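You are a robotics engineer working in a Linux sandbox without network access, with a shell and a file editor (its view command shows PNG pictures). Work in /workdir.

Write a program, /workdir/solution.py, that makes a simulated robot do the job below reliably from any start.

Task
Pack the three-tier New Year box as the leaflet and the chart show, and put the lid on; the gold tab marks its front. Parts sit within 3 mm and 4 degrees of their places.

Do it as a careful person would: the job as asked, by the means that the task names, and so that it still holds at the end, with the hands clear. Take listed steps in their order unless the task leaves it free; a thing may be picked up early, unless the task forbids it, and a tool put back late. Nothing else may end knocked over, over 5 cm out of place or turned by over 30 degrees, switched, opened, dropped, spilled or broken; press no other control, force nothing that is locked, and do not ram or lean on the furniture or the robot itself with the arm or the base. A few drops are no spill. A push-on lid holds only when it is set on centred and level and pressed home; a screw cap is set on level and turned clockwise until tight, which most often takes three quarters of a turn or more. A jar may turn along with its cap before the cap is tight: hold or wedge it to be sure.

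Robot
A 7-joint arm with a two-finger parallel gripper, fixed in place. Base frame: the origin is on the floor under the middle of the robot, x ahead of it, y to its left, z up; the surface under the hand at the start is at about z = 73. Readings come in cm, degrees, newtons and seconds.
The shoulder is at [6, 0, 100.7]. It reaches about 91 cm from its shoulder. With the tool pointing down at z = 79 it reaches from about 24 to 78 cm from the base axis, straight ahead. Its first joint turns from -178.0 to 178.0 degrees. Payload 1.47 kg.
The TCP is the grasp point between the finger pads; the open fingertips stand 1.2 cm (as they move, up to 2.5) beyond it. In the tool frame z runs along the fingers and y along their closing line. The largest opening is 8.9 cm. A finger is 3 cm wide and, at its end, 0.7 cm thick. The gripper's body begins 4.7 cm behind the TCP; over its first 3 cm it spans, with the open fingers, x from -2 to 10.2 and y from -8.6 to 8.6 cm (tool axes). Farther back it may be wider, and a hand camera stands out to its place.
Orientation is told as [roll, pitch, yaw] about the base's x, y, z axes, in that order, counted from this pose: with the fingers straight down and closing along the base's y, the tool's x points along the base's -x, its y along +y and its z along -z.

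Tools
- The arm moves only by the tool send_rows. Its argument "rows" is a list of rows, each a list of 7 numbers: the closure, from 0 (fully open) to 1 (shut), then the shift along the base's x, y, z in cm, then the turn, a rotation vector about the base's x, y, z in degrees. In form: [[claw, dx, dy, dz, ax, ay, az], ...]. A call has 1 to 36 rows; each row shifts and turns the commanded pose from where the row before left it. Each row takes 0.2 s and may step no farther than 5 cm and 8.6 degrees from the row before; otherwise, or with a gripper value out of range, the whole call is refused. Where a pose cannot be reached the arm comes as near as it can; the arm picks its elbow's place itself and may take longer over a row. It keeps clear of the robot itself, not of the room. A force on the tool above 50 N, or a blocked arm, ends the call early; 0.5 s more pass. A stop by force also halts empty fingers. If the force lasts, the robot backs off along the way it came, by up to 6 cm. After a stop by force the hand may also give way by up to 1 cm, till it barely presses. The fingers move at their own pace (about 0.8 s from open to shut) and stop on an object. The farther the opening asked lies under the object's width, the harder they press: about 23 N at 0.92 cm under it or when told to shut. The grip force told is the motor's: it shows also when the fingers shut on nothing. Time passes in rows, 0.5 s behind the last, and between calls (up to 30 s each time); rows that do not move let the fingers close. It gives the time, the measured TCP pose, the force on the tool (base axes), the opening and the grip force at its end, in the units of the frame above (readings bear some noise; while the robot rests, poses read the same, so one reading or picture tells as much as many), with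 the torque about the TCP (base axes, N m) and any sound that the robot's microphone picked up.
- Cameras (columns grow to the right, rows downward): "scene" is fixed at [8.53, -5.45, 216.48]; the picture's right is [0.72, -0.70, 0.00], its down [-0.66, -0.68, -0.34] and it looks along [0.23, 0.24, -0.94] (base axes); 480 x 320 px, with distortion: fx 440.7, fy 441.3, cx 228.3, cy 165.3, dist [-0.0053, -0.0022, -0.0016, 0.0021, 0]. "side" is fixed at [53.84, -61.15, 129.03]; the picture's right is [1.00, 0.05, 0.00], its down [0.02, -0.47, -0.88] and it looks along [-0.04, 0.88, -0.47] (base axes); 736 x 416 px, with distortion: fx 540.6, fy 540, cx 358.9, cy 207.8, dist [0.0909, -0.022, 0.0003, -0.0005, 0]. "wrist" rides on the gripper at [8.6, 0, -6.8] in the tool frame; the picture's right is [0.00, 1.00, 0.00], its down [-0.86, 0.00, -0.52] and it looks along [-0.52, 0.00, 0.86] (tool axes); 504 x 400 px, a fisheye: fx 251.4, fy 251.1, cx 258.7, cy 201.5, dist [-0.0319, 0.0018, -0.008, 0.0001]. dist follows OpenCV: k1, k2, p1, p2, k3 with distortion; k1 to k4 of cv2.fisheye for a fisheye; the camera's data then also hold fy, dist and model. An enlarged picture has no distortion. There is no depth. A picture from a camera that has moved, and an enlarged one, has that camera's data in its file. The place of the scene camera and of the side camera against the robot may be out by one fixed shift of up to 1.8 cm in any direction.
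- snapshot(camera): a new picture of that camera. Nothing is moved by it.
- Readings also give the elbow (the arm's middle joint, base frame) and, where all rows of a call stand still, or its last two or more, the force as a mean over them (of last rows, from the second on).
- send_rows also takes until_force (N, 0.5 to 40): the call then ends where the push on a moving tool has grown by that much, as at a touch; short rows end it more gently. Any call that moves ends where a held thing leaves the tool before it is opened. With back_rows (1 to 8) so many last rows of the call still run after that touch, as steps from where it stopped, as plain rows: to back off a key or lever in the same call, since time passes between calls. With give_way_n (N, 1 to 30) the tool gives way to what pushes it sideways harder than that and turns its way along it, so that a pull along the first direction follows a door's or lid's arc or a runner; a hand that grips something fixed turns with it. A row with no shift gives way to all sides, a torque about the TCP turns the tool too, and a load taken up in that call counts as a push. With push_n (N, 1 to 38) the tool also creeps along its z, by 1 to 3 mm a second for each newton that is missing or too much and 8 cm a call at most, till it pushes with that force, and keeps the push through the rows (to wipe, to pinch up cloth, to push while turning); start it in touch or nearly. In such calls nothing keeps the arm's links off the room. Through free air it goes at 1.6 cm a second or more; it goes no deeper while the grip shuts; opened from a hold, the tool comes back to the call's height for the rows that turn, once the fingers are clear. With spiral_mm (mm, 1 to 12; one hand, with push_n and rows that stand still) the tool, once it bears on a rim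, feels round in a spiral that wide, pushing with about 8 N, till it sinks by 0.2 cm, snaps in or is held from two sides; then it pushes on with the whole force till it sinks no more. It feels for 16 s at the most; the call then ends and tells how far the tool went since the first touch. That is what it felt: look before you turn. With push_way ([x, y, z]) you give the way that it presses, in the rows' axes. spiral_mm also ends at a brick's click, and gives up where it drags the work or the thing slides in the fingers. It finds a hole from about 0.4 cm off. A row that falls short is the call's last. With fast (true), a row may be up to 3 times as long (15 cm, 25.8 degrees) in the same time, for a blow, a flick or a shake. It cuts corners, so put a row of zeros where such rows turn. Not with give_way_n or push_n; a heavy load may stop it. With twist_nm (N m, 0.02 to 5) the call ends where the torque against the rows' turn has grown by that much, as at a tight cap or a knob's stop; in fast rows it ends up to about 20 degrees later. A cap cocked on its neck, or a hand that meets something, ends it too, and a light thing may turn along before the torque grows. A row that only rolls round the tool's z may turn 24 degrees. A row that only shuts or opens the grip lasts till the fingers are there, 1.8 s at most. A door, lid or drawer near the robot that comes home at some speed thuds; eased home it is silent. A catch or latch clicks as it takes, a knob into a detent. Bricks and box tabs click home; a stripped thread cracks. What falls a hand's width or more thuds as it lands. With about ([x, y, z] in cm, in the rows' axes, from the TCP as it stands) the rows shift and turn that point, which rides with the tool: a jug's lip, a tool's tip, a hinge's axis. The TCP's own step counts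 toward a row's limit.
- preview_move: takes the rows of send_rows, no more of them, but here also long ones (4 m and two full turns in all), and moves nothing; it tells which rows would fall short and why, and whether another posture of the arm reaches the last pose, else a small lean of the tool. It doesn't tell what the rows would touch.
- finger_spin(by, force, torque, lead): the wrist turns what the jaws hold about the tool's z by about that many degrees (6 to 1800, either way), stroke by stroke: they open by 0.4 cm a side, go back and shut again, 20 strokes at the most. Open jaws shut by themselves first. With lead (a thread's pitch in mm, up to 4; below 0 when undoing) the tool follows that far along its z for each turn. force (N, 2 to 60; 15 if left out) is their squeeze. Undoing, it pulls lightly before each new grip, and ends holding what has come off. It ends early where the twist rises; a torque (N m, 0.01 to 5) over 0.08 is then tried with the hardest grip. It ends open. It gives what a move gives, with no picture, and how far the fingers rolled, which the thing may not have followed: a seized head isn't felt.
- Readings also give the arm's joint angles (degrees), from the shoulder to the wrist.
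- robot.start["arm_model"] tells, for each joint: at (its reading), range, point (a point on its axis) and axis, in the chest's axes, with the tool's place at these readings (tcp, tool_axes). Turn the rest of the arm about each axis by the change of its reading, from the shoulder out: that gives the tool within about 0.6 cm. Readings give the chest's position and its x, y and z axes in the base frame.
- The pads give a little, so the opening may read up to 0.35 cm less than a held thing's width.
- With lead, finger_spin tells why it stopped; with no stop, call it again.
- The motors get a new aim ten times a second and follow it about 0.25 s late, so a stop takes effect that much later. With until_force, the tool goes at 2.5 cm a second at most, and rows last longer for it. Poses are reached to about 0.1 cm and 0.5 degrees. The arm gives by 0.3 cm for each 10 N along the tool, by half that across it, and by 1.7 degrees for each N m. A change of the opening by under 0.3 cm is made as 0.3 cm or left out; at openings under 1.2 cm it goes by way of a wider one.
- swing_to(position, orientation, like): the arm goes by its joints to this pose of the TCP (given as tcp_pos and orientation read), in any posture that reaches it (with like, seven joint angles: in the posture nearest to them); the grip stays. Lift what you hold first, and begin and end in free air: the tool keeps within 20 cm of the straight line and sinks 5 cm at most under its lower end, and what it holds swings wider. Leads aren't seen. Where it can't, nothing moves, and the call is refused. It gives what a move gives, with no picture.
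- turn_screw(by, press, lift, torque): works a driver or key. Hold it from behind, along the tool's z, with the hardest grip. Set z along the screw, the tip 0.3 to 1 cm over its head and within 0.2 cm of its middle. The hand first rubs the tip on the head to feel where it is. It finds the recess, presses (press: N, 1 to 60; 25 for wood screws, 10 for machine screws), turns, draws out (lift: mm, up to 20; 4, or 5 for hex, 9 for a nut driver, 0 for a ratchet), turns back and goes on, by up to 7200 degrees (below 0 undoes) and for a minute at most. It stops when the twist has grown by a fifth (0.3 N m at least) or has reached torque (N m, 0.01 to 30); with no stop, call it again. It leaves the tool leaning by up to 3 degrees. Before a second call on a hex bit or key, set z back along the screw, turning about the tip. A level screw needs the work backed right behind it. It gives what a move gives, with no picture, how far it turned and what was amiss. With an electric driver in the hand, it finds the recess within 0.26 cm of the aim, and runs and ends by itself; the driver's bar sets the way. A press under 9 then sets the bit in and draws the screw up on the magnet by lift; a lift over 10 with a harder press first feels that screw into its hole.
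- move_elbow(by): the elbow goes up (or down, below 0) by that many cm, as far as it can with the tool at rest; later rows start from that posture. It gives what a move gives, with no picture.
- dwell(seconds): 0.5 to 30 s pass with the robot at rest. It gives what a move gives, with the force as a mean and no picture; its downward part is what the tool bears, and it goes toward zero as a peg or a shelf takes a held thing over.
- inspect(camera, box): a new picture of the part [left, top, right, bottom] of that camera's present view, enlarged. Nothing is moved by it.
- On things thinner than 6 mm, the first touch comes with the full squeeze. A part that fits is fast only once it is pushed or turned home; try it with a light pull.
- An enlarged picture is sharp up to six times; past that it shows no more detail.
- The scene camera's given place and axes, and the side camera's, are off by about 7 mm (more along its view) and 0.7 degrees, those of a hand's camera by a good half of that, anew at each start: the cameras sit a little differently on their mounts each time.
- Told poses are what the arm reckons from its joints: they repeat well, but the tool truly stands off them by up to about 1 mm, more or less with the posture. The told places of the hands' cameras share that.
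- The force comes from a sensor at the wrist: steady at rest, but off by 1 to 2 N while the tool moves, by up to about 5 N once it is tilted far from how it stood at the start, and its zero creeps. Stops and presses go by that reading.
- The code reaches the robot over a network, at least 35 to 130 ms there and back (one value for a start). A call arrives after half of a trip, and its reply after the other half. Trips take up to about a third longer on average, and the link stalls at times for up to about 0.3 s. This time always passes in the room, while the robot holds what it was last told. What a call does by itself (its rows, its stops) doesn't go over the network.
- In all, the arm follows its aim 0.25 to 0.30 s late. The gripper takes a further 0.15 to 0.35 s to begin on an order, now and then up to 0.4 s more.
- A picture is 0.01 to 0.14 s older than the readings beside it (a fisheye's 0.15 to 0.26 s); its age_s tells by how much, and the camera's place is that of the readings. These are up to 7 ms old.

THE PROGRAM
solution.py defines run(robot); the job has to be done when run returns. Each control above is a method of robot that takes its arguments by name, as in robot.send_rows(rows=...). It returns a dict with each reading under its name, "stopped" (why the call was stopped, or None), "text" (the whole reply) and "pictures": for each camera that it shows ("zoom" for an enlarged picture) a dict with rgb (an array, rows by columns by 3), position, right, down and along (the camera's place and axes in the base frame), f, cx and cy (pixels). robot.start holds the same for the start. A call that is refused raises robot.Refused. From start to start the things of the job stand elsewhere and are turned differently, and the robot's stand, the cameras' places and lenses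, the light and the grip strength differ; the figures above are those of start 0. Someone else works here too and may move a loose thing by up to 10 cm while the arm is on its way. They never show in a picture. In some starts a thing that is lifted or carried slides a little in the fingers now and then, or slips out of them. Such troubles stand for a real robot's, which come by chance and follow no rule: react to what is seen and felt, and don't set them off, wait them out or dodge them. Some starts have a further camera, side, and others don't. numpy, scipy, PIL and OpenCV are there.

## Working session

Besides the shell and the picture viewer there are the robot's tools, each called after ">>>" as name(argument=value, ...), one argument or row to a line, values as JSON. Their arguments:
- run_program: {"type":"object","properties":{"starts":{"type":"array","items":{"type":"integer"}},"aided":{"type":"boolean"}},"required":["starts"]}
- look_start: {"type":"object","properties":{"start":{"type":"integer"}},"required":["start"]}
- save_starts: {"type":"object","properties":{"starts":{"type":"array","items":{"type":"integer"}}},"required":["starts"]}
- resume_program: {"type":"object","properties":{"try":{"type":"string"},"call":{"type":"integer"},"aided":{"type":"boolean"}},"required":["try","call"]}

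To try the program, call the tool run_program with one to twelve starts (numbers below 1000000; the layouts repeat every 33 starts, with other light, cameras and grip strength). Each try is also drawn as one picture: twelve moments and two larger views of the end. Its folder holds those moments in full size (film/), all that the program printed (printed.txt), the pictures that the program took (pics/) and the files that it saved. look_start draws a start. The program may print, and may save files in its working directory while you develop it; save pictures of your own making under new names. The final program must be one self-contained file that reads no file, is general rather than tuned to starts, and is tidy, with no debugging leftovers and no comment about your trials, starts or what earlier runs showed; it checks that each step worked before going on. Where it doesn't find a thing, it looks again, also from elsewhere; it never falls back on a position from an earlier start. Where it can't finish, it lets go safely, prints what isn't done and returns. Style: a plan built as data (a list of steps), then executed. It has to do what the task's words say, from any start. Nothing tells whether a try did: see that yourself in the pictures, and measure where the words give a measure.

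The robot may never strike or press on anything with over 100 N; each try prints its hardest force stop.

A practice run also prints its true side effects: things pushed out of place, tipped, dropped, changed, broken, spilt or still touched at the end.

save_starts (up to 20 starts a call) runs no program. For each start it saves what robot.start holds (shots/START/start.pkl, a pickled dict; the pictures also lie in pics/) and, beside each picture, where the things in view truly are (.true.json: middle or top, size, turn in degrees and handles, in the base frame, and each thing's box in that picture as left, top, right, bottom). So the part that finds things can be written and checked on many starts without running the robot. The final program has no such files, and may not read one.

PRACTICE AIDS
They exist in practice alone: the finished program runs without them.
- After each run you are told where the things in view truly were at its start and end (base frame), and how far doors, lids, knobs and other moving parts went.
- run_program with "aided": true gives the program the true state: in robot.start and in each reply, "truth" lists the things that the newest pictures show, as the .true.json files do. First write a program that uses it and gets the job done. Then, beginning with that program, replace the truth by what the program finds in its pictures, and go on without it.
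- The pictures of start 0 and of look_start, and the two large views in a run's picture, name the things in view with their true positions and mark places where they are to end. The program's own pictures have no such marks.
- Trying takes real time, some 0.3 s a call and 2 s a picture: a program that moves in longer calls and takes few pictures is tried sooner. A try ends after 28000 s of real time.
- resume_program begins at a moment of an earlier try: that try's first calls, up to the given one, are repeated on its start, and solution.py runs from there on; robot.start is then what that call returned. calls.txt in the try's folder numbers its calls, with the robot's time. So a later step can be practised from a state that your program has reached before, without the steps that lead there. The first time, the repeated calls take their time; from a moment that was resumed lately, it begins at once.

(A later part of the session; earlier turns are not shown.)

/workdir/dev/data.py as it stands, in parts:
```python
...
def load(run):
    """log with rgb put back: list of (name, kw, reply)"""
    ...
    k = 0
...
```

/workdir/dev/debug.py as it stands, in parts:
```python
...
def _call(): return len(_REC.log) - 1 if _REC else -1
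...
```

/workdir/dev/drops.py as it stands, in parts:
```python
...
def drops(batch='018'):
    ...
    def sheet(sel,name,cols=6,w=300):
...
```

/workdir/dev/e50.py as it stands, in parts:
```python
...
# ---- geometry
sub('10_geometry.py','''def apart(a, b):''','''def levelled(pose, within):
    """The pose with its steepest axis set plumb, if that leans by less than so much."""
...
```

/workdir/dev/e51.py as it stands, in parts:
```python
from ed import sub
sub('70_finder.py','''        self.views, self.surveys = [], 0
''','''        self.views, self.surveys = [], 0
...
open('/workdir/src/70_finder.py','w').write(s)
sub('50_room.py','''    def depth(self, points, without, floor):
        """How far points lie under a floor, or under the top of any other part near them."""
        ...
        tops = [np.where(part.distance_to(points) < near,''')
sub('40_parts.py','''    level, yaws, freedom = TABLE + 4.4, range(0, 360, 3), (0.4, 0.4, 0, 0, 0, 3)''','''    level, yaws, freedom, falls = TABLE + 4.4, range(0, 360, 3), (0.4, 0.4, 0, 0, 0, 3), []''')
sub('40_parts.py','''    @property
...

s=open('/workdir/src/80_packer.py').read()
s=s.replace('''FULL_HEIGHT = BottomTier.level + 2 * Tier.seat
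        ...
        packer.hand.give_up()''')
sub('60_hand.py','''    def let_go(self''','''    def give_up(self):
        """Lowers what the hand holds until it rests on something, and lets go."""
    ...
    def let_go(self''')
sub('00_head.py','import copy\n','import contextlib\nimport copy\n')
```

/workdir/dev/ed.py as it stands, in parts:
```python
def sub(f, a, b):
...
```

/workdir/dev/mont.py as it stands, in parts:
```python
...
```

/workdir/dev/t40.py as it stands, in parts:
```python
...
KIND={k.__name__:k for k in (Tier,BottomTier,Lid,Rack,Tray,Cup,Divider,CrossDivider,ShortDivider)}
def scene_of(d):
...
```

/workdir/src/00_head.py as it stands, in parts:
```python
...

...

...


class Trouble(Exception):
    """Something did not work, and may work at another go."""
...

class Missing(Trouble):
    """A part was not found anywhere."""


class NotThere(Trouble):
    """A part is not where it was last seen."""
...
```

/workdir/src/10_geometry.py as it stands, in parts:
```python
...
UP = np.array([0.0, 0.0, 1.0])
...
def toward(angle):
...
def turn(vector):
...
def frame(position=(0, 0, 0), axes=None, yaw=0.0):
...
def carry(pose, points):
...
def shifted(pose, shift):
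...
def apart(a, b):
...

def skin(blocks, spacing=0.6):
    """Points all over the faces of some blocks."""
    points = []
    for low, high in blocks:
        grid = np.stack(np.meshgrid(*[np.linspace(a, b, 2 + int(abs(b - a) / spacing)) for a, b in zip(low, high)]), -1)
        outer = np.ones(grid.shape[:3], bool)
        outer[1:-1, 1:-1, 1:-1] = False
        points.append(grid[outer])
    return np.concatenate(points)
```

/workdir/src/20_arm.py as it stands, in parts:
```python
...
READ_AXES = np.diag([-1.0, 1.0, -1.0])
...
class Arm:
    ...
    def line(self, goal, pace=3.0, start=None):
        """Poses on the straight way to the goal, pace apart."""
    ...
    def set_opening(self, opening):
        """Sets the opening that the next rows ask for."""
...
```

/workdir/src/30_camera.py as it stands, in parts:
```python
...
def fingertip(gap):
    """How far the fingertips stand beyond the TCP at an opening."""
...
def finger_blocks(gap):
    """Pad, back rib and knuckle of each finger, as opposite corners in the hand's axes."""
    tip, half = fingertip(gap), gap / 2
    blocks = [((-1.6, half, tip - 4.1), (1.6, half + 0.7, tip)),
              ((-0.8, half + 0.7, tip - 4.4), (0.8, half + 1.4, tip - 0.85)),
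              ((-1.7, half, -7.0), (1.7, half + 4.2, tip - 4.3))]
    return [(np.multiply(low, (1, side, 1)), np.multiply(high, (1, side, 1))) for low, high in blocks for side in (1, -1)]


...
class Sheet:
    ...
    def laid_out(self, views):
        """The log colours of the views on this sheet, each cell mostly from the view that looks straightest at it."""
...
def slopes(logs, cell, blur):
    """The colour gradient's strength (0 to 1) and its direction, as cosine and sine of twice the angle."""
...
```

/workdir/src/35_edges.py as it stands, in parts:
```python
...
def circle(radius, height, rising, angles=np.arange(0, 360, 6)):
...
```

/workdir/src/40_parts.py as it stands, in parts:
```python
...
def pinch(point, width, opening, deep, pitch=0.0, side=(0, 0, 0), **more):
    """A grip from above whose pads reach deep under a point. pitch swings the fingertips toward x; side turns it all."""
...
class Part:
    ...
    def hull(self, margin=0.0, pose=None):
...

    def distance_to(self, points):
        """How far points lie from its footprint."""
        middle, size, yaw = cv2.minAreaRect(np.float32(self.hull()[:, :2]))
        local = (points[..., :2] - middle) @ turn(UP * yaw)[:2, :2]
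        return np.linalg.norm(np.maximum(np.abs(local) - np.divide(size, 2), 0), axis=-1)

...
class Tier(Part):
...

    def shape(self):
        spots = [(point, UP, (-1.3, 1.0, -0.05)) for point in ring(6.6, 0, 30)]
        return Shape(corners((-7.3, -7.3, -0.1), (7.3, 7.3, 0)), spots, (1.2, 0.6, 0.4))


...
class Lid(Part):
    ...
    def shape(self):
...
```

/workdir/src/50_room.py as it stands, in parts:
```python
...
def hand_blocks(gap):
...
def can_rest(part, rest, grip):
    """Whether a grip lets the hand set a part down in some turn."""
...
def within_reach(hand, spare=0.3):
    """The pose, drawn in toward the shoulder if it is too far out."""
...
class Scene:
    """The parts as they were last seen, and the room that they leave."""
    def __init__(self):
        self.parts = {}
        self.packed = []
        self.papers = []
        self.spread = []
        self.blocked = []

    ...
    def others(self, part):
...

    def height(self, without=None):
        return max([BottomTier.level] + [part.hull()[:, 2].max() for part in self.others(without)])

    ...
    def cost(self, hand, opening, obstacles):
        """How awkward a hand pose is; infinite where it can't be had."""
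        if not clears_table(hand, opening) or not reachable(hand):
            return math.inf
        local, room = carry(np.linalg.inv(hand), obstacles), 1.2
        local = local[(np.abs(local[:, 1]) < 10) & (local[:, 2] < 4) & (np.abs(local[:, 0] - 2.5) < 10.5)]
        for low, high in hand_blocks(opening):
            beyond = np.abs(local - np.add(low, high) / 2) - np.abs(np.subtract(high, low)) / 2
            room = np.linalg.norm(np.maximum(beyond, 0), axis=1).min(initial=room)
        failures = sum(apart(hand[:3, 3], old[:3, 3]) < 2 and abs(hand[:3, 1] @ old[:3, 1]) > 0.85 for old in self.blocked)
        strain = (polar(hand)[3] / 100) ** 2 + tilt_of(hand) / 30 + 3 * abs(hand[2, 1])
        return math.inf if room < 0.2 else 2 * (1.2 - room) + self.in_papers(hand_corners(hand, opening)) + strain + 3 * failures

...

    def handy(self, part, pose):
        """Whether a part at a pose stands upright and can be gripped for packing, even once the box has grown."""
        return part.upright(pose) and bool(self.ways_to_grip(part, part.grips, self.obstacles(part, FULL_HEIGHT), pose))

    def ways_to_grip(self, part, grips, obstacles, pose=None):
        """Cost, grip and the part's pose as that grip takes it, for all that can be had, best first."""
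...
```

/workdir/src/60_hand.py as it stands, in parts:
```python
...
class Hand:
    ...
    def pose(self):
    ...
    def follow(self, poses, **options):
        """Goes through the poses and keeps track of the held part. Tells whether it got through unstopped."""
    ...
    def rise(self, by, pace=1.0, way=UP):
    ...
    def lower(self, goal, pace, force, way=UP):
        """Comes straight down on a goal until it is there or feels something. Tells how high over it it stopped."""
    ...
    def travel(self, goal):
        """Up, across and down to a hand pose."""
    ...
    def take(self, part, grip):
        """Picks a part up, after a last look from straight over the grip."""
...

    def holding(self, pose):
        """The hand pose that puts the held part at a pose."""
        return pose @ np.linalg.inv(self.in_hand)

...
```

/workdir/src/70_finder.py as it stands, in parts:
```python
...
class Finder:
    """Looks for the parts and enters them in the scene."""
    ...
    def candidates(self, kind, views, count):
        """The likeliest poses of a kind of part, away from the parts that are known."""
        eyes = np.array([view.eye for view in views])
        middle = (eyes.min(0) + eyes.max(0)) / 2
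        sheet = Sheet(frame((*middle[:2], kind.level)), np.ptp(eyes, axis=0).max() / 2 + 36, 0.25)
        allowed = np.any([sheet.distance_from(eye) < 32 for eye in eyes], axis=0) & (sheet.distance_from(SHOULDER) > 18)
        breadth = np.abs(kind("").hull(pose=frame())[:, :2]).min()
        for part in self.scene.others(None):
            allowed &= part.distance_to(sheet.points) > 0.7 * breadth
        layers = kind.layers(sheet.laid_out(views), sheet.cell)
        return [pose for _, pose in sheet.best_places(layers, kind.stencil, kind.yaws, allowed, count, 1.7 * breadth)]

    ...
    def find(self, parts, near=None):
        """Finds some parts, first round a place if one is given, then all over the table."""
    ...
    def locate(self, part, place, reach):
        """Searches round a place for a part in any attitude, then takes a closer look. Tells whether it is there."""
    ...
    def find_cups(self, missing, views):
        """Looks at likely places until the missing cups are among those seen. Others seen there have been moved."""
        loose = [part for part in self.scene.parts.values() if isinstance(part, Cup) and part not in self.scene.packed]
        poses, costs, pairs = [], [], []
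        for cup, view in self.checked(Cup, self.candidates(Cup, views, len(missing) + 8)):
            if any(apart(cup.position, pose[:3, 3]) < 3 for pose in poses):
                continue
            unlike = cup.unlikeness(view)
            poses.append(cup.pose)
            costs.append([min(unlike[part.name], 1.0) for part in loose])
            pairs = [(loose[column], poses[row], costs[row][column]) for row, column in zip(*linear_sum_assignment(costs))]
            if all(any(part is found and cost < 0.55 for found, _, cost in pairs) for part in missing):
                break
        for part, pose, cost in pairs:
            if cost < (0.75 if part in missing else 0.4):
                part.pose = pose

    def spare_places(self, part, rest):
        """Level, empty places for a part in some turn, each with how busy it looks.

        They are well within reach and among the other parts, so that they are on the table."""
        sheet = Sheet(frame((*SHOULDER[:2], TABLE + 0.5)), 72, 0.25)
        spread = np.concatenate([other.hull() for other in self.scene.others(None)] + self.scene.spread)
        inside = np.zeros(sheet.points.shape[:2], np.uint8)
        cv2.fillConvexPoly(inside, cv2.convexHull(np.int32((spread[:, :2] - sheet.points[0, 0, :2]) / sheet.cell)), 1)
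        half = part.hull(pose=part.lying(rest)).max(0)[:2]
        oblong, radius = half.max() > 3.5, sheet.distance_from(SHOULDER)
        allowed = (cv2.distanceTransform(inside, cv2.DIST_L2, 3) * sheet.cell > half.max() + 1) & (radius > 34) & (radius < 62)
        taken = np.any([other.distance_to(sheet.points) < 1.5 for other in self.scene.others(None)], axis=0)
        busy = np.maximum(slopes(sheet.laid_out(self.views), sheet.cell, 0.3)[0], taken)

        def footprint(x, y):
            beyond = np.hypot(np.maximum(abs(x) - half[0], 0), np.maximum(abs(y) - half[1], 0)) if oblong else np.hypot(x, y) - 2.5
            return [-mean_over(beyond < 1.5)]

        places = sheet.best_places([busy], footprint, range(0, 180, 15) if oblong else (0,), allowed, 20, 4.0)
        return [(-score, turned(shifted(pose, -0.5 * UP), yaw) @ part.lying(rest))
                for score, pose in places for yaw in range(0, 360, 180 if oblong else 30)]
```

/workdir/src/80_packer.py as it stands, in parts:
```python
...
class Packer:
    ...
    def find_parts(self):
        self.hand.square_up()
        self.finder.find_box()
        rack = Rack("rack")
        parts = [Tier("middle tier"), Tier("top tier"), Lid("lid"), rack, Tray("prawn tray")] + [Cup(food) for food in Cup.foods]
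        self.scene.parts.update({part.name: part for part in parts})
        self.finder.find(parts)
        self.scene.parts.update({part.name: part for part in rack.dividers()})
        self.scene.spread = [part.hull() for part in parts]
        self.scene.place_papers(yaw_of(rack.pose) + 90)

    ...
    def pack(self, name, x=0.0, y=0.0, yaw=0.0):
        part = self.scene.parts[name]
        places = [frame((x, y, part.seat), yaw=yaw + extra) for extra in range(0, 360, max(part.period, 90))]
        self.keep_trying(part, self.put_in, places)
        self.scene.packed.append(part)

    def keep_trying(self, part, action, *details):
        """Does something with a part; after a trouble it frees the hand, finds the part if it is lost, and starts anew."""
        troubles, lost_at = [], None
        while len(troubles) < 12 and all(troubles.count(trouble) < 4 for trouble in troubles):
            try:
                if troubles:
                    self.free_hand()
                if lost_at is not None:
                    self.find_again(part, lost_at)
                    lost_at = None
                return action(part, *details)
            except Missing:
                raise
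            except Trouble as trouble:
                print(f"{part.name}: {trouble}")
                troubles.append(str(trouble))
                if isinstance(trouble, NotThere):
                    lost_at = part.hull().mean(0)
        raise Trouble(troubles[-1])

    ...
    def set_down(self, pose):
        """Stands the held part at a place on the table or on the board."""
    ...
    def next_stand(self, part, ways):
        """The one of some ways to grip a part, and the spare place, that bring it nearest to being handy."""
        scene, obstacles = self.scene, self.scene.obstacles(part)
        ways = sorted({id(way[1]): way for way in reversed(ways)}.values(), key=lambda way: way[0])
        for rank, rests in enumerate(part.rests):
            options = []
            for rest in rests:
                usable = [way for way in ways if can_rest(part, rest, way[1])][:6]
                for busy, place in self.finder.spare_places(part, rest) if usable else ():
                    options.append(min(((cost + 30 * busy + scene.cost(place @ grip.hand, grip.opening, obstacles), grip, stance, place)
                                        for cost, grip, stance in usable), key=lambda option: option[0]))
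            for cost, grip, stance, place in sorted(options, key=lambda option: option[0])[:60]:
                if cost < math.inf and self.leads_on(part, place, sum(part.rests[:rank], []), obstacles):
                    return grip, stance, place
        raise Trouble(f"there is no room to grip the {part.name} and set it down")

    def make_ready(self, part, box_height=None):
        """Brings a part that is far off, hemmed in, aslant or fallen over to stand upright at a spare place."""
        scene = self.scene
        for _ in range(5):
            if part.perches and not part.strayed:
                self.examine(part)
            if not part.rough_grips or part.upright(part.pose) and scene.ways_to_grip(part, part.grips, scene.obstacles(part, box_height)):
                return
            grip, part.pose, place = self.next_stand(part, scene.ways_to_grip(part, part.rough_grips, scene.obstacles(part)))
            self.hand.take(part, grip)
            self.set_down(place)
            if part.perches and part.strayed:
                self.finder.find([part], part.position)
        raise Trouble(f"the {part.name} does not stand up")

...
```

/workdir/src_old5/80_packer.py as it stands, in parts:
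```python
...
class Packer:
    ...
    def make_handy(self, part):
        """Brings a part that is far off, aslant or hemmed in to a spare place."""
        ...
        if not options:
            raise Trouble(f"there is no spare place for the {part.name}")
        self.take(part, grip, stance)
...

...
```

```bash
cd /workdir; grep -v '^$' runs/023_start37/printed.txt | cut -c1-220; cd dev; cat > t44.py <<'E'
from off import *
L=load('/workdir/runs/023_start37'); ims=[]
for k,(n,kw,r) in enumerate(L):
    if 'tcp_pos' in r: last=r
    if n=='inspect' and kw['camera']=='side':
        p=list(r['pictures'].values())[0]; im=cv2.imread(p['file']); im=(255*(im/255.)**0.55).astype(np.uint8)
        A=Rotation.from_euler("xyz", last["orientation"], degrees=True).as_matrix()@READ_AXES; H=frame(last['tcp_pos'],A); R=np.c_[p['right'],p['down'],p['along']]
        s=900/im.shape[0]; im=cv2.resize(im,None,fx=s,fy=s,interpolation=cv2.INTER_CUBIC)
        pr=lambda q:(lambda l:(l[:,:2]/l[:,2:]*p['f']+[p['cx'],p['cy']])*s)((carry(H,q)-p['position'])@R)
        g=last['finger_gap']; tip=fingertip(g)
        for side in (1,-1):
            for out in range(0,6):
                for back in range(0,11): cv2.circle(im,tuple(np.int32(pr([[0,side*(g/2+out),tip-back]])[0])),2,(0,0,255) if back%5 else (0,255,0),-1)
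        ims.append(im); print(g)
cv2.imwrite('/workdir/view/m.png',np.hstack(ims))
E
python3 t44.py
```

```text
   [0] STATE step bottom tier: divider from front to back
   [8] likeliest 204001: at [52.07 23.6  73.22] up [-0.03  1.    0.05] score 0.86
   [14] likeliest 25501: at [52.07 23.64 73.3 ] up [-0.01  1.    0.01] score 0.87
   [14] LOCATED first crossing divider middle [53.8  23.31 73.25] up [-0.  1. -0.] truth ([53.8, 23.3, 73.2], 90)
done: load
[([53.8, 23.3, 73.2], -100.0, 90)]
   [17] lower f2.0: 0.48 over; side [0.05 0.  ] [-0.1  -0.1  -0.24] F [-0.3, -0.2, 0.5] roll 36 STOP
[0.53 2.95 0.  ] 3 [54.37, 26.3, 75.82] [-0.3, -1.3, 2.7] [([54.4, 26.0, 73.2], -100.0, 90)]
[-0.98  0.18 -0.  ] 3 [53.34, 26.45, 75.8] [1.1, -0.6, 2.6] [([53.5, 26.2, 73.2], -100.0, 90)]
[ 0.63 -2.15  0.  ] 2 [53.92, 24.27, 75.82] [-1.3, -0.2, 3.1] [([54.1, 24.3, 73.2], -100.0, 90)]
[0.36 1.97 0.  ] 6 [54.38, 25.99, 75.81] [-0.5, -3.0, 6.3] [([54.5, 25.9, 73.2], -100.0, 90)]
done: exp
real time 52 s, cpu 12 s, 33 calls
4.6
1.52
```

View /workdir/view/m.png

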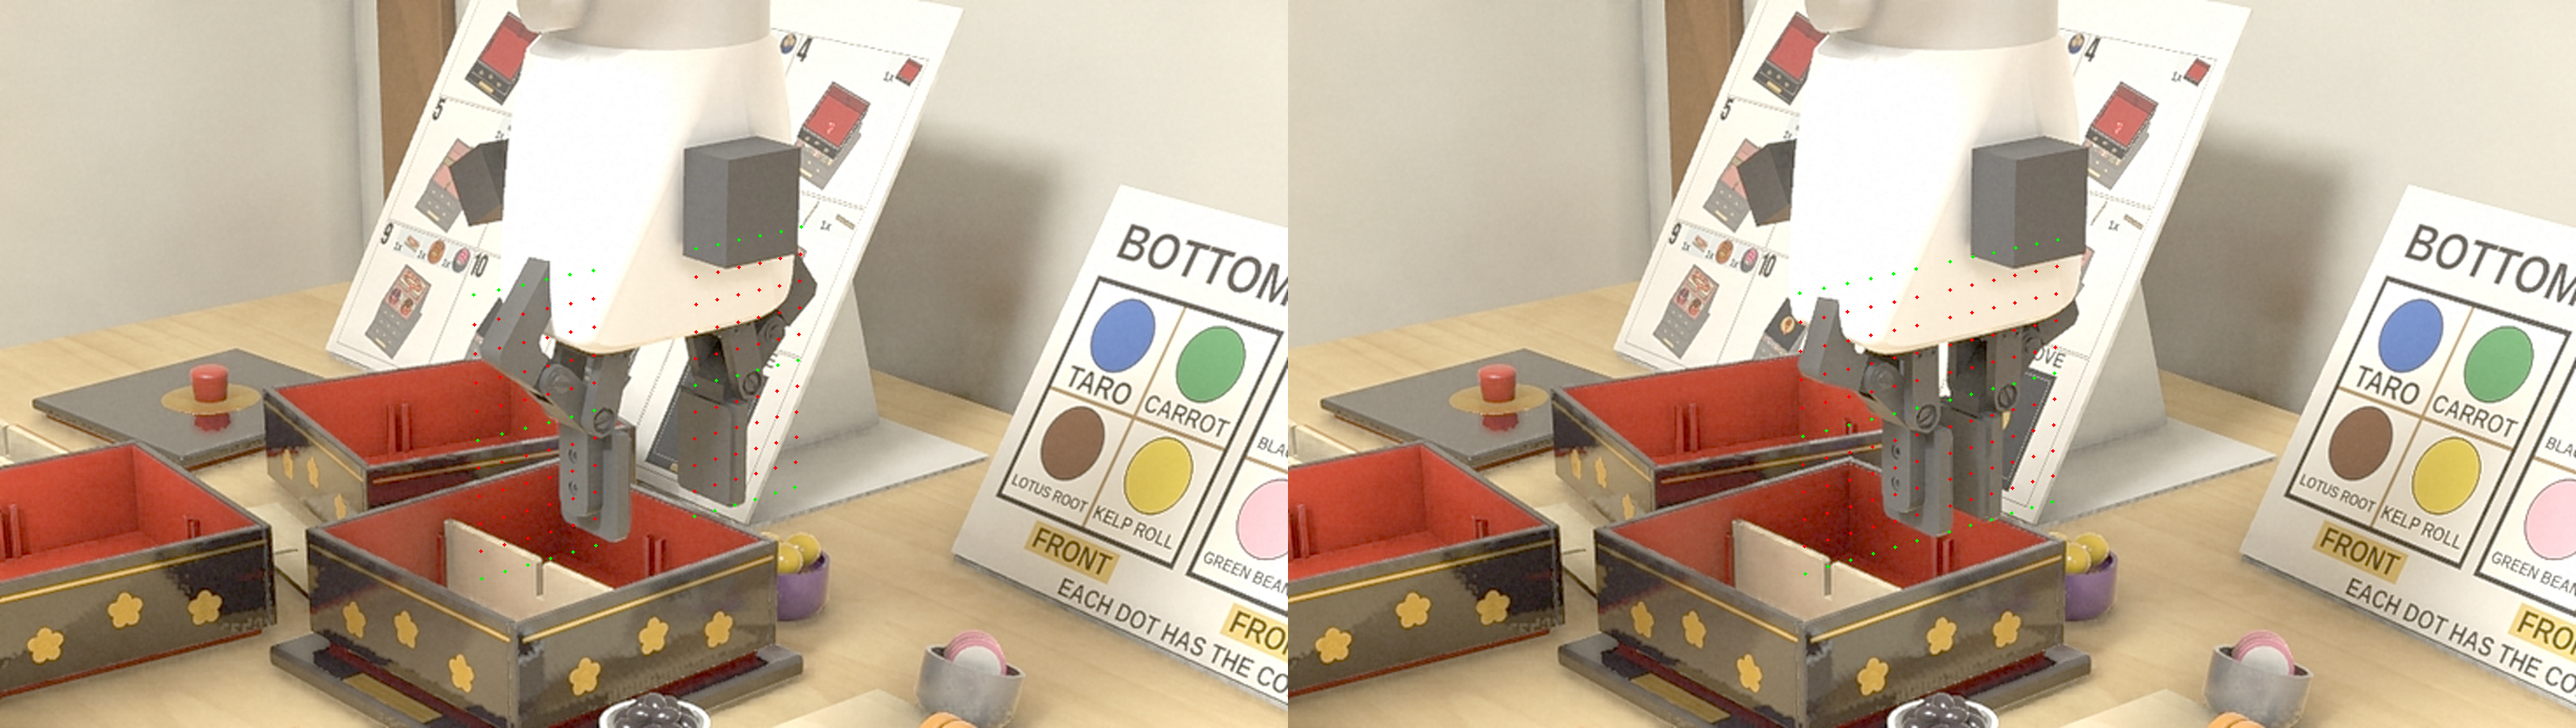

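```bash
cd /workdir/dev; cat > e52.py <<'E'
from ed import sub
sub('30_camera.py','''    """Pad, back rib and knuckle of each finger, as opposite corners in the hand's axes."""''','''    """Pad, back rib and links of each finger, as opposite corners in the hand's axes."""''')
sub('30_camera.py','''              ((-0.8, half + 0.7, tip - 4.4), (0.8, half + 1.4, tip - 0.85)),
              ((-1.7, half, -7.0), (1.7, half + 4.2, tip - 4.3))]
''','''              ((-0.8, half + 0.7, tip - 4.4), (0.8, half + 1.4, tip - 0.85))]
    blocks += [((-1.7, half, -7.0), (1.7, min(half + out, 8.6), tip - back)) for out, back in ((2.3, 4.1), (3.4, 4.9), (4.3, 5.7), (5.2, 6.5))]
''')
sub('00_head.py','''class Missing(Trouble):''','''class HemmedIn(Trouble):
    """There is no room to get at a part."""


class Missing(Trouble):''')
sub('10_geometry.py','''def skin(blocks''','''def clearance(points, pose, blocks, most):
    """How near some points come to the blocks of a body at a pose; most, if they stay farther off."""
    local, blocks = carry(np.linalg.inv(pose), points), np.array(blocks, float)
    local = local[((local > blocks.min((0, 1)) - most) & (local < blocks.max((0, 1)) + most)).all(1)]
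    beyond = np.abs(local[:, None] - blocks.mean(1)) - np.ptp(blocks, axis=1) / 2
    return np.linalg.norm(np.maximum(beyond, 0), axis=-1).min(initial=most)


def skin(blocks''')
sub('50_room.py','''        local, room = carry(np.linalg.inv(hand), obstacles), 1.2
        local = local[(np.abs(local[:, 1]) < 10) & (local[:, 2] < 4) & (np.abs(local[:, 0] - 2.5) < 10.5)]
        for low, high in hand_blocks(opening):
            beyond = np.abs(local - np.add(low, high) / 2) - np.abs(np.subtract(high, low)) / 2
            room = np.linalg.norm(np.maximum(beyond, 0), axis=1).min(initial=room)
''','''        room = clearance(obstacles, hand, hand_blocks(opening), 1.2)
''')
sub('50_room.py','''    def handy(self''','''    def table_under(self, points):
        """How far points lie inside the area over which the parts were spread, and so on the table."""
        sides = ConvexHull(self.spread[:, :2]).equations
        return -(points[..., :2] @ sides[:, :2].T + sides[:, 2]).max(-1)

    def touches(self, part, obstacles):
        """Hand poses whose shut fingertips rest on a part, best first."""
        hands = [frame(spot, yaw=heading) @ pinch((0, 0, 0), 0.0, 0.0, 0.0, pitch).hand
                 for spot in part.top_spots() for heading in range(0, 360, 15) for pitch in (0, 20, -20)]
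        costs = [self.cost(hand, 0.0, obstacles) + 0.1 * apart(hand[:3, 3], part.hull().mean(0)) for hand in hands]
        return [hands[index] for index in np.argsort(costs) if costs[index] < math.inf]

    def way_to_drag(self, part):
        """The touch and the shortest shift that drag a part to where it can be gripped, if there are any."""
        obstacles, body = self.obstacles(part), part.hull(pose=frame())
        touches, headings = self.touches(part, obstacles), range(0, 360, 10)
        half = np.maximum(np.ptp(body, axis=0) / 2 - 0.25, 0.33)
        core, least = [(body.mean(0) - half, body.mean(0) + half)], min(0, self.table_under(part.hull()).min())
        for length in np.arange(1.5, 17, 1.5) if touches else ():
            headings = [heading for heading in headings if self.table_under(part.hull() + toward(heading) * length).min() >= least
                        and clearance(obstacles, shifted(part.pose, toward(heading) * length + 0.45 * UP), core, 1.0) > 0]
            ways = [(way[0], heading) for heading in headings
                    for way in self.ways_to_grip(part, part.rough_grips, obstacles, shifted(part.pose, toward(heading) * length))[:1]]
            for (_, heading), touch in itertools.product(sorted(ways), touches[:40]):
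                if all(self.cost(shifted(touch, toward(heading) * far), 0.0, obstacles) < math.inf for far in np.arange(length, 0, -3)):
                    return touch, toward(heading) * length
        return None

    def handy(self''')
sub('50_room.py','        self.spread = []\n','        self.spread = None\n')
sub('80_packer.py','''        self.scene.spread = [part.hull() for part in parts]
''','''        self.scene.spread = np.concatenate([part.hull() for part in self.scene.parts.values()])
''')
sub('70_finder.py','''        spread = np.concatenate([other.hull() for other in self.scene.others(None)] + self.scene.spread)
        inside = np.zeros(sheet.points.shape[:2], np.uint8)
        cv2.fillConvexPoly(inside, cv2.convexHull(np.int32((spread[:, :2] - sheet.points[0, 0, :2]) / sheet.cell)), 1)
''','')
sub('70_finder.py','''(cv2.distanceTransform(inside, cv2.DIST_L2, 3) * sheet.cell > half.max() + 1)''','''(self.scene.table_under(sheet.points) > half.max() + 1)''')
sub('70_finder.py','''        taken = np.any([other.distance_to(sheet.points) < 1.5 for other in self.scene.others(None)], axis=0)
        busy = np.maximum(slopes(sheet.laid_out(self.views), sheet.cell, 0.3)[0], taken)
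''','''        room = np.min([other.distance_to(sheet.points) for other in self.scene.others(part)], axis=0)
        busy = slopes(sheet.laid_out(self.views), sheet.cell, 0.3)[0] + 0.2 * (room < 1.5) + 50 * (room == 0)
''')
sub('70_finder.py','''for score, pose in places for yaw''','''for score, pose in places if score > -0.5 for yaw''')
sub('40_parts.py','''    def distance_to(self''','''    def top_spots(self):
        """Where the fingertips may press on it so as to drag it."""
        return []

    def distance_to(self''')
sub('40_parts.py','''    def shape(self):
        spots = [((share''','''    def top_spots(self):
        spots = [(share * self.half, 0.2 * np.sign(self.pose[2, 1]), z) for share in (0, -0.6, 0.6) for z in (-1.8, -0.8, -2.8)]
        return carry(self.pose, spots) if abs(self.pose[2, 1]) > 0.75 else []

    def shape(self):
        spots = [((share''')
sub('40_parts.py','''    def shape(self):
        food, wall''','''    def top_spots(self):
        return [self.hull().mean(0) + UP * (2.3 - 0.5 * abs(self.pose[2, 2]))]

    def shape(self):
        food, wall''')
sub('60_hand.py','''    def holding(self''','''    def drag(self, part, touch, shift):
        """Slides a part along under the shut fingertips."""
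        self.arm.set_opening(0.0)
        self.travel(within_reach(shifted(touch, UP * 4)))
        if not 0.1 < self.lower(shifted(touch, -UP), 0.2, 2.0) < 1.8:
            self.scene.blocked.append(touch)
            raise NotThere(f"the fingertips did not come down on the {part.name}")
        self.follow(self.arm.line(shifted(self.pose, shift * (1 + 0.2 / np.linalg.norm(shift))), 0.4), push_n=3.0)
        part.pose = part.stood = shifted(part.pose, shift)
        self.rise(4.0)

    def holding(self''')
sub('80_packer.py','''            grip, part.pose, place = self.next_stand(part, scene.ways_to_grip(part, part.rough_grips, scene.obstacles(part)))
            self.hand.take(part, grip)
            self.set_down(place)
            if part.perches and part.strayed:
                self.finder.find([part], part.position)
''','''            ways = scene.ways_to_grip(part, part.rough_grips, scene.obstacles(part))
            if ways:
                grip, part.pose, place = self.next_stand(part, ways)
                self.hand.take(part, grip)
                self.set_down(place)
            else:
                self.drag_clear(part)
            if not ways or part.perches and part.strayed:
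                self.finder.find([part], part.hull().mean(0))
''')
sub('80_packer.py','''    def make_ready(self''','''    def drag_clear(self, part):
        way = self.scene.way_to_drag(part)
        if not way:
            raise HemmedIn(f"there is no room to grip the {part.name}")
        self.hand.drag(part, *way)

    def make_ready(self''')
sub('80_packer.py','for _ in range(5):\n            if part.perches','for _ in range(8):\n            if part.perches')
sub('80_packer.py','''        raise Trouble(f"there is no room to grip the {part.name} and set it down")''','''        raise Trouble(f"there is no spare place for the {part.name}")''')
sub('80_packer.py','''        self.keep_trying(part, self.put_in, places)
        self.scene.packed.append(part)
''','''        try:
            self.keep_trying(part, self.put_in, places)
        except HemmedIn:
            twins = [other for other in self.scene.loose() if type(other) is type(part) and isinstance(part, Divider) and not other.strayed]
            if not twins:
                raise
            self.scene.swap(part, twins[-1])
            return self.pack(name, x, y, yaw)
        self.scene.packed.append(part)
''')
sub('80_packer.py','''            except Missing:''','''            except (Missing, HemmedIn):''')
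sub('80_packer.py','''        for part in self.scene.others(None):
            if part.perches and part not in self.scene.packed and not''','''        for part in self.scene.loose():
            if part.perches and not''')
sub('70_finder.py','''[part for part in self.scene.parts.values() if isinstance(part, Cup) and part not in self.scene.packed]''','''[part for part in self.scene.loose() if isinstance(part, Cup)]''')
sub('50_room.py','''    def height(self''','''    def loose(self):
        return [part for part in self.parts.values() if part not in self.packed]

    def swap(self, part, twin):
        """Lets two like parts take each other's turn."""
        part.name, twin.name = twin.name, part.name
        self.parts[part.name], self.parts[twin.name] = part, twin

    def height(self''')
E
python3 e52.py; cat >> debug.py <<'E'
_wd0 = Scene.way_to_drag
def _wd(self, part):
    t = _time.process_time(); r = _wd0(self, part); print(f"   [{_call()}] DRAG {part.name}", r and (r[0][:3, 3], r[0][2, :3], r[1]), "%.0f s" % (_time.process_time() - t)); return r
Scene.way_to_drag = _wd
E
cat > t45.py <<'E'
"""offline: what the planner would do with the located dividers of batch 018"""
from t40 import *
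class H: pass
D=[d for d in drops() if 'Divider' in d['kind']]; D=D[int(sys.argv[2])::2]
for d in D:
    sc=scene_of(d); h=H(); h.scene=sc; F=Finder(h); F.views_round=lambda *a: d['views']
    sc.packed=[sc.parts[n] for n in d['packed']]; sc.spread=np.concatenate([p.hull() for p in sc.parts.values()])
    part=KIND[d['kind']](d['name']); part.stood=d['source']; f=f"/tmp/loc_{d['run']}_{d['call']}.pkl"
    if not os.path.exists(f):
        at=d['pose']; back=(d['source'][:3,3]-at[:3,3])*(1,1,0); mid=at[:3,3]+back*min(1,4/np.linalg.norm(back))
        F.locate(part,mid,12); pickle.dump(part.pose,open(f,'wb'))
    part.pose=pickle.load(open(f,'rb'))
    if part.pose is None: continue
    sc.parts[part.name]=part; t0=time.time(); ob=sc.obstacles(part)
    ways=sc.ways_to_grip(part,part.rough_grips,ob); t1=time.time()-t0
    best=[(min([r for r,rests in enumerate(part.rests) if any(can_rest(part,x,w[1]) for x in rests)],default=9),round(float(w[0]),1),w[1].width) for w in ways]
    drag=None if ways else sc.way_to_drag(part)
    print(d['run'],d['call'],np.round(part.hull().mean(0),1),np.round(part.pose[2,:3],2),len(ways),min(best,default=None),'%.1fs'%t1,'drag',drag and np.round(drag[1],1),'%.0fs'%(time.time()-t0),flush=True)
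E
export OMP_NUM_THREADS=1 OPENBLAS_NUM_THREADS=1; (python3 t45.py x 0 > /tmp/a.txt 2>&1 &  python3 t45.py x 1 > /tmp/b.txt 2>&1; wait); cat /tmp/a.txt /tmp/b.txt
```

```text
37 83 [51.1 22.7 73.3] [ 0. -1. -0.] 0 None 0.2s drag None 5s
41 107 [34.6 41.9 77.9] [ 0.46 -0.87 -0.19] 8 (1, 1.4, 3.6) 0.1s drag None 0s
41 456 [30.8 43.5 74.8] [0. 0. 1.] 96 (0, 0.1, 0.4) 0.1s drag None 0s
47 87 [46.6 28.9 73.4] [-0.  1.  0.] 0 None 0.1s drag None 6s
53 112 [54.3  9.1 76.6] [-0.23  0.91 -0.33] 20 (1, 2.9, 3.6) 0.1s drag None 0s
53 441 [45.1 17.1 73.6] [ 0. -1.  0.] 22 (1, 2.1, 3.6) 0.1s drag None 0s
55 101 [32.6 41.6 74.1] [-0.04  0.93 -0.36] 0 None 0.0s drag None 2s
55 717 [40.1 33.3 84.9] [-0.07  0.    1.  ] 64 (0, 0.1, 0.4) 0.1s drag None 0s
35 278 [37.5 54.6 77.7] [0.46 0.89 0.01] 6 (1, 1.2, 3.6) 0.0s drag None 0s
37 97 [46.1 29.7 77.7] [0.45 0.88 0.15] 14 (1, 1.8, 3.6) 0.1s drag None 0s
41 280 [34.7 42.9 77.6] [-0.42  0.89 -0.17] 4 (2, 2.2, 3.6) 0.1s drag None 0s
43 448 [22.4 53.8 74.3] [0.14 0.99 0.  ] 42 (1, 1.3, 3.6) 0.1s drag None 0s
50 256 [52.3 46.4 75.9] [-0.  0.  1.] 32 (0, 2.8, 0.4) 0.2s drag None 0s
50 952 [47.8 28.1 74.8] [0. 0. 1.] 48 (0, 0.5, 0.4) 0.1s drag None 0s
53 257 [54.3  9.2 76.5] [-0.24 -0.92  0.32] 10 (2, 3.0, 3.6) 0.1s drag None 0s
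53 455 [32.9 28.4 75.7] [0. 0. 1.] 70 (0, 1.0, 0.4) 0.1s drag None 0s
55 701 [10.3 55.7 76.7] [0. 0. 1.] 120 (0, 0.7, 0.4) 0.2s drag None 0s
55 1859 [10.4 55.7 76.8] [-0. -0.  1.] 116 (0, 0.2, 0.4) 0.2s drag None 0s
```

```bash
cd /workdir && wc -l src/*.py && cat src/00_head.py src/10_geometry.py src/20_arm.py
```

```text
   41 src/00_head.py
  119 src/10_geometry.py
   89 src/20_arm.py
  174 src/30_camera.py
  130 src/35_edges.py
  102 src/37_search.py
  428 src/40_parts.py
  180 src/50_room.py
  188 src/60_hand.py
  168 src/70_finder.py
  257 src/80_packer.py
   45 src/90_plan.py
 1921 total
"""Packs the three-tier New Year box. Lengths are in cm, angles in degrees, forces in N."""
import contextlib
import copy
import itertools
import math
from dataclasses import dataclass, replace
from functools import cached_property

import cv2
import numpy as np
from scipy import ndimage
from scipy.optimize import least_squares, linear_sum_assignment
from scipy.spatial import ConvexHull
from scipy.spatial.transform import Rotation

TABLE = 73.0
SHOULDER = np.array([6.0, 0.0, 100.7])


class Trouble(Exception):
    """Something did not work, and may work at another go."""


class Stuck(Trouble):
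    """The arm did not get to its goal."""


class HemmedIn(Trouble):
    """There is no room to get at a part."""


class Missing(Trouble):
    """A part was not found anywhere."""


class NotThere(Trouble):
    """A part is not where it was last seen."""


class Dropped(NotThere):
    """The held part has left the fingers."""
# ---------------------------------------------------------------- geometry

UP = np.array([0.0, 0.0, 1.0])
FINGERS_DOWN = np.diag([1.0, -1.0, -1.0])


def wrap(angle, period=360.0):
    return (angle + period / 2) % period - period / 2


def toward(angle):
    return np.array([math.cos(math.radians(angle)), math.sin(math.radians(angle)), 0.0])


def bearing(vector):
    return math.degrees(math.atan2(vector[1], vector[0]))


def turn(vector):
    return Rotation.from_rotvec(np.array(vector, float), degrees=True).as_matrix()


def turn_of(matrix):
    return Rotation.from_matrix(matrix).as_rotvec(degrees=True)


def frame(position=(0, 0, 0), axes=None, yaw=0.0):
    pose = np.eye(4)
    pose[:3, :3] = turn(UP * yaw) if axes is None else axes
    pose[:3, 3] = position
    return pose


def carry(pose, points):
    return np.asarray(points, float) @ pose[:3, :3].T + pose[:3, 3]


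def shifted(pose, shift):
    return frame(pose[:3, 3] + shift, pose[:3, :3])


def raised(pose, height):
    return shifted(pose, UP * max(0.0, height - pose[2, 3]))


def turned(pose, yaw):
    return pose @ frame(yaw=yaw)


def nudged(pose, step):
    """The pose moved by a shift and a turn, both in its own axes."""
    return pose @ frame(step[:3], turn(step[3:]))


def yaw_of(pose):
    return bearing(pose[:3, 0])


def tilt_of(pose):
    return math.degrees(math.acos(min(1.0, abs(pose[2, 2]))))


def levelled(pose, within):
    """The pose with its steepest axis set plumb, if that leans by less than so much."""
    axis = max(np.r_[pose[:3, :3].T, -pose[:3, :3].T], key=lambda axis: axis[2])
    lean = math.degrees(math.acos(min(1.0, axis[2])))
    return frame(pose[:3, 3], turn(lean_toward(bearing(axis), lean)) @ pose[:3, :3]) if lean < within else pose


def apart(a, b):
    return math.hypot(a[0] - b[0], a[1] - b[1])


def angle_between(a, b):
    return float(np.linalg.norm(turn_of(a[:3, :3].T @ b[:3, :3])))


def backed(hand, by):
    """A hand pose moved level, away from its camera's side."""
    return shifted(hand, -toward(heading_and_lean(hand)[0]) * by)


def hand_at(position, heading, lean=(0, 0, 0)):
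    """A hand pose: its camera stands toward heading, and lean turns it from the vertical."""
    return frame(position, turn(lean) @ turn(UP * heading) @ FINGERS_DOWN)


def lean_toward(direction, angle):
    """The lean that swings the fingertips toward a direction."""
    return toward(direction - 90) * angle


def heading_and_lean(hand):
    axis = np.cross(-UP, hand[:3, 2])
    lean = axis / max(np.linalg.norm(axis), 1e-9) * tilt_of(hand)
    return bearing(turn(-lean) @ hand[:3, 0]), lean


def corners(low, high):
    return np.array(list(itertools.product(*zip(low, high))), float)


def clearance(points, pose, blocks, most):
    """How near some points come to the blocks of a body at a pose; most, if they stay farther off."""
    local, blocks = carry(np.linalg.inv(pose), points), np.array(blocks, float)
    local = local[((local > blocks.min((0, 1)) - most) & (local < blocks.max((0, 1)) + most)).all(1)]
    beyond = np.abs(local[:, None] - blocks.mean(1)) - np.ptp(blocks, axis=1) / 2
    return np.linalg.norm(np.maximum(beyond, 0), axis=-1).min(initial=most)


def skin(blocks, spacing=0.6):
    """Points all over the faces of some blocks."""
    points = []
    for low, high in blocks:
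        grid = np.stack(np.meshgrid(*[np.linspace(a, b, 2 + int(abs(b - a) / spacing)) for a, b in zip(low, high)]), -1)
        outer = np.ones(grid.shape[:3], bool)
        outer[1:-1, 1:-1, 1:-1] = False
        points.append(grid[outer])
    return np.concatenate(points)
# ---------------------------------------------------------------- arm

WIDEST = 8.88
READ_AXES = np.diag([-1.0, 1.0, -1.0])


def azimuth(position):
    return bearing(np.asarray(position) - SHOULDER)


def polar(hand):
    """Azimuth, radius, height, wrist roll and lean of a hand pose, as seen from the shoulder."""
    heading, lean = heading_and_lean(hand)
    angle = azimuth(hand[:3, 3])
    return np.r_[angle, apart(hand[:3, 3], SHOULDER), hand[2, 3], wrap(angle - heading), turn(-UP * angle) @ lean]


def from_polar(state):
    angle, radius, height, roll = state[:4]
    position = SHOULDER * [1, 1, 0] + toward(angle) * radius + UP * height
    return hand_at(position, angle - roll, turn(UP * angle) @ state[4:])


class Arm:
    """Moves the hand and keeps its latest readings. Rows add to the commanded pose, which aim keeps track of."""

    def __init__(self, robot):
        self.robot = robot
        self.claw = 0.0
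        self.read(robot.start)

    def read(self, reply):
        axes = Rotation.from_euler("xyz", reply["orientation"], degrees=True).as_matrix()
        self.pose = self.aim = frame(reply["tcp_pos"], axes @ READ_AXES)
        self.gap = reply["finger_gap"]
        self.joints = reply["joint angles"]
        self.stopped = reply["stopped"]

    def follow(self, poses, rest=1, **options):
        """Goes through the poses, a row for each. Tells whether it got through unstopped."""
        rows, last = [], self.aim
        for pose in list(poses) + [poses[-1]] * rest:
            step = np.r_[pose[:3, 3] - last[:3, 3], turn_of(pose[:3, :3] @ last[:3, :3].T)]
            pieces = max(1, math.ceil(np.linalg.norm(step[:3]) / 4.9), math.ceil(np.linalg.norm(step[3:]) / 8.5))
            rows += [[self.claw] + [float(v) for v in step / pieces]] * pieces
            last = pose
        for first in range(0, len(rows), 36):
            self.read(self.robot.send_rows(rows=rows[first:first + 36], **options))
            if self.stopped:
                return False
        miss = np.linalg.inv(last) @ self.pose
        self.aim = nudged(last, 0.25 * np.r_[miss[:3, 3].clip(-0.15, 0.15), turn_of(miss[:3, :3]).clip(-0.6, 0.6)])
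        return True

    def line(self, goal, pace=3.0, start=None):
        """Poses on the straight way to the goal, pace apart."""
        start = self.pose if start is None else start
        shift, spin = goal[:3, 3] - start[:3, 3], turn_of(goal[:3, :3] @ start[:3, :3].T)
        count = max(1, math.ceil(np.linalg.norm(shift) / pace), math.ceil(np.linalg.norm(spin) / min(8.0, 5 * pace)))
        return [frame(start[:3, 3] + shift * k / count, turn(spin * k / count) @ start[:3, :3]) for k in range(1, count + 1)]

    def arc(self, goal, pace=4.0, start=None):
        """Poses on a way to the goal that keeps away from the shoulder, and the wrist off its stop."""
        start = self.pose if start is None else start
        a, b = polar(start), polar(goal)
        length = math.hypot(math.radians(b[0] - a[0]) * max(a[1], b[1]), *(b[1:3] - a[1:3]))
        spin = abs(b[0] - b[3] - a[0] + a[3]) + np.linalg.norm(b[4:] - a[4:])
        count, poses = max(1, math.ceil(length / pace), math.ceil(spin / 8.0)), []
        for share in np.arange(1, count + 1) / count:
            state, chord = a + (b - a) * share, start[:3, 3] + (goal[:3, 3] - start[:3, 3]) * share
            state[:2] = azimuth(chord), max(apart(chord, SHOULDER), min(a[1], b[1], 45.0))
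            poses.append(from_polar(state))
        return poses

    def set_opening(self, opening):
        """Sets the opening that the next rows ask for."""
        self.claw = float(np.clip(1 - opening / WIDEST, 0, 1))

    def move_fingers(self, opening):
        self.set_opening(opening)
        self.follow([self.aim], rest=0)

    def square_up(self):
        """Swings to a high pose with the elbow on top."""
        angle = azimuth(self.pose[:3, 3])
        pose = from_polar(np.r_[angle, 45, 105, 0, 0, 0, 0])
        orientation = Rotation.from_matrix(pose[:3, :3] @ READ_AXES).as_euler("xyz", degrees=True)
        self.read(self.robot.swing_to(position=pose[:3, 3].tolist(), orientation=orientation.tolist(),
                                      like=[angle, 0, 0, 105, 0, 75, 0]))
```

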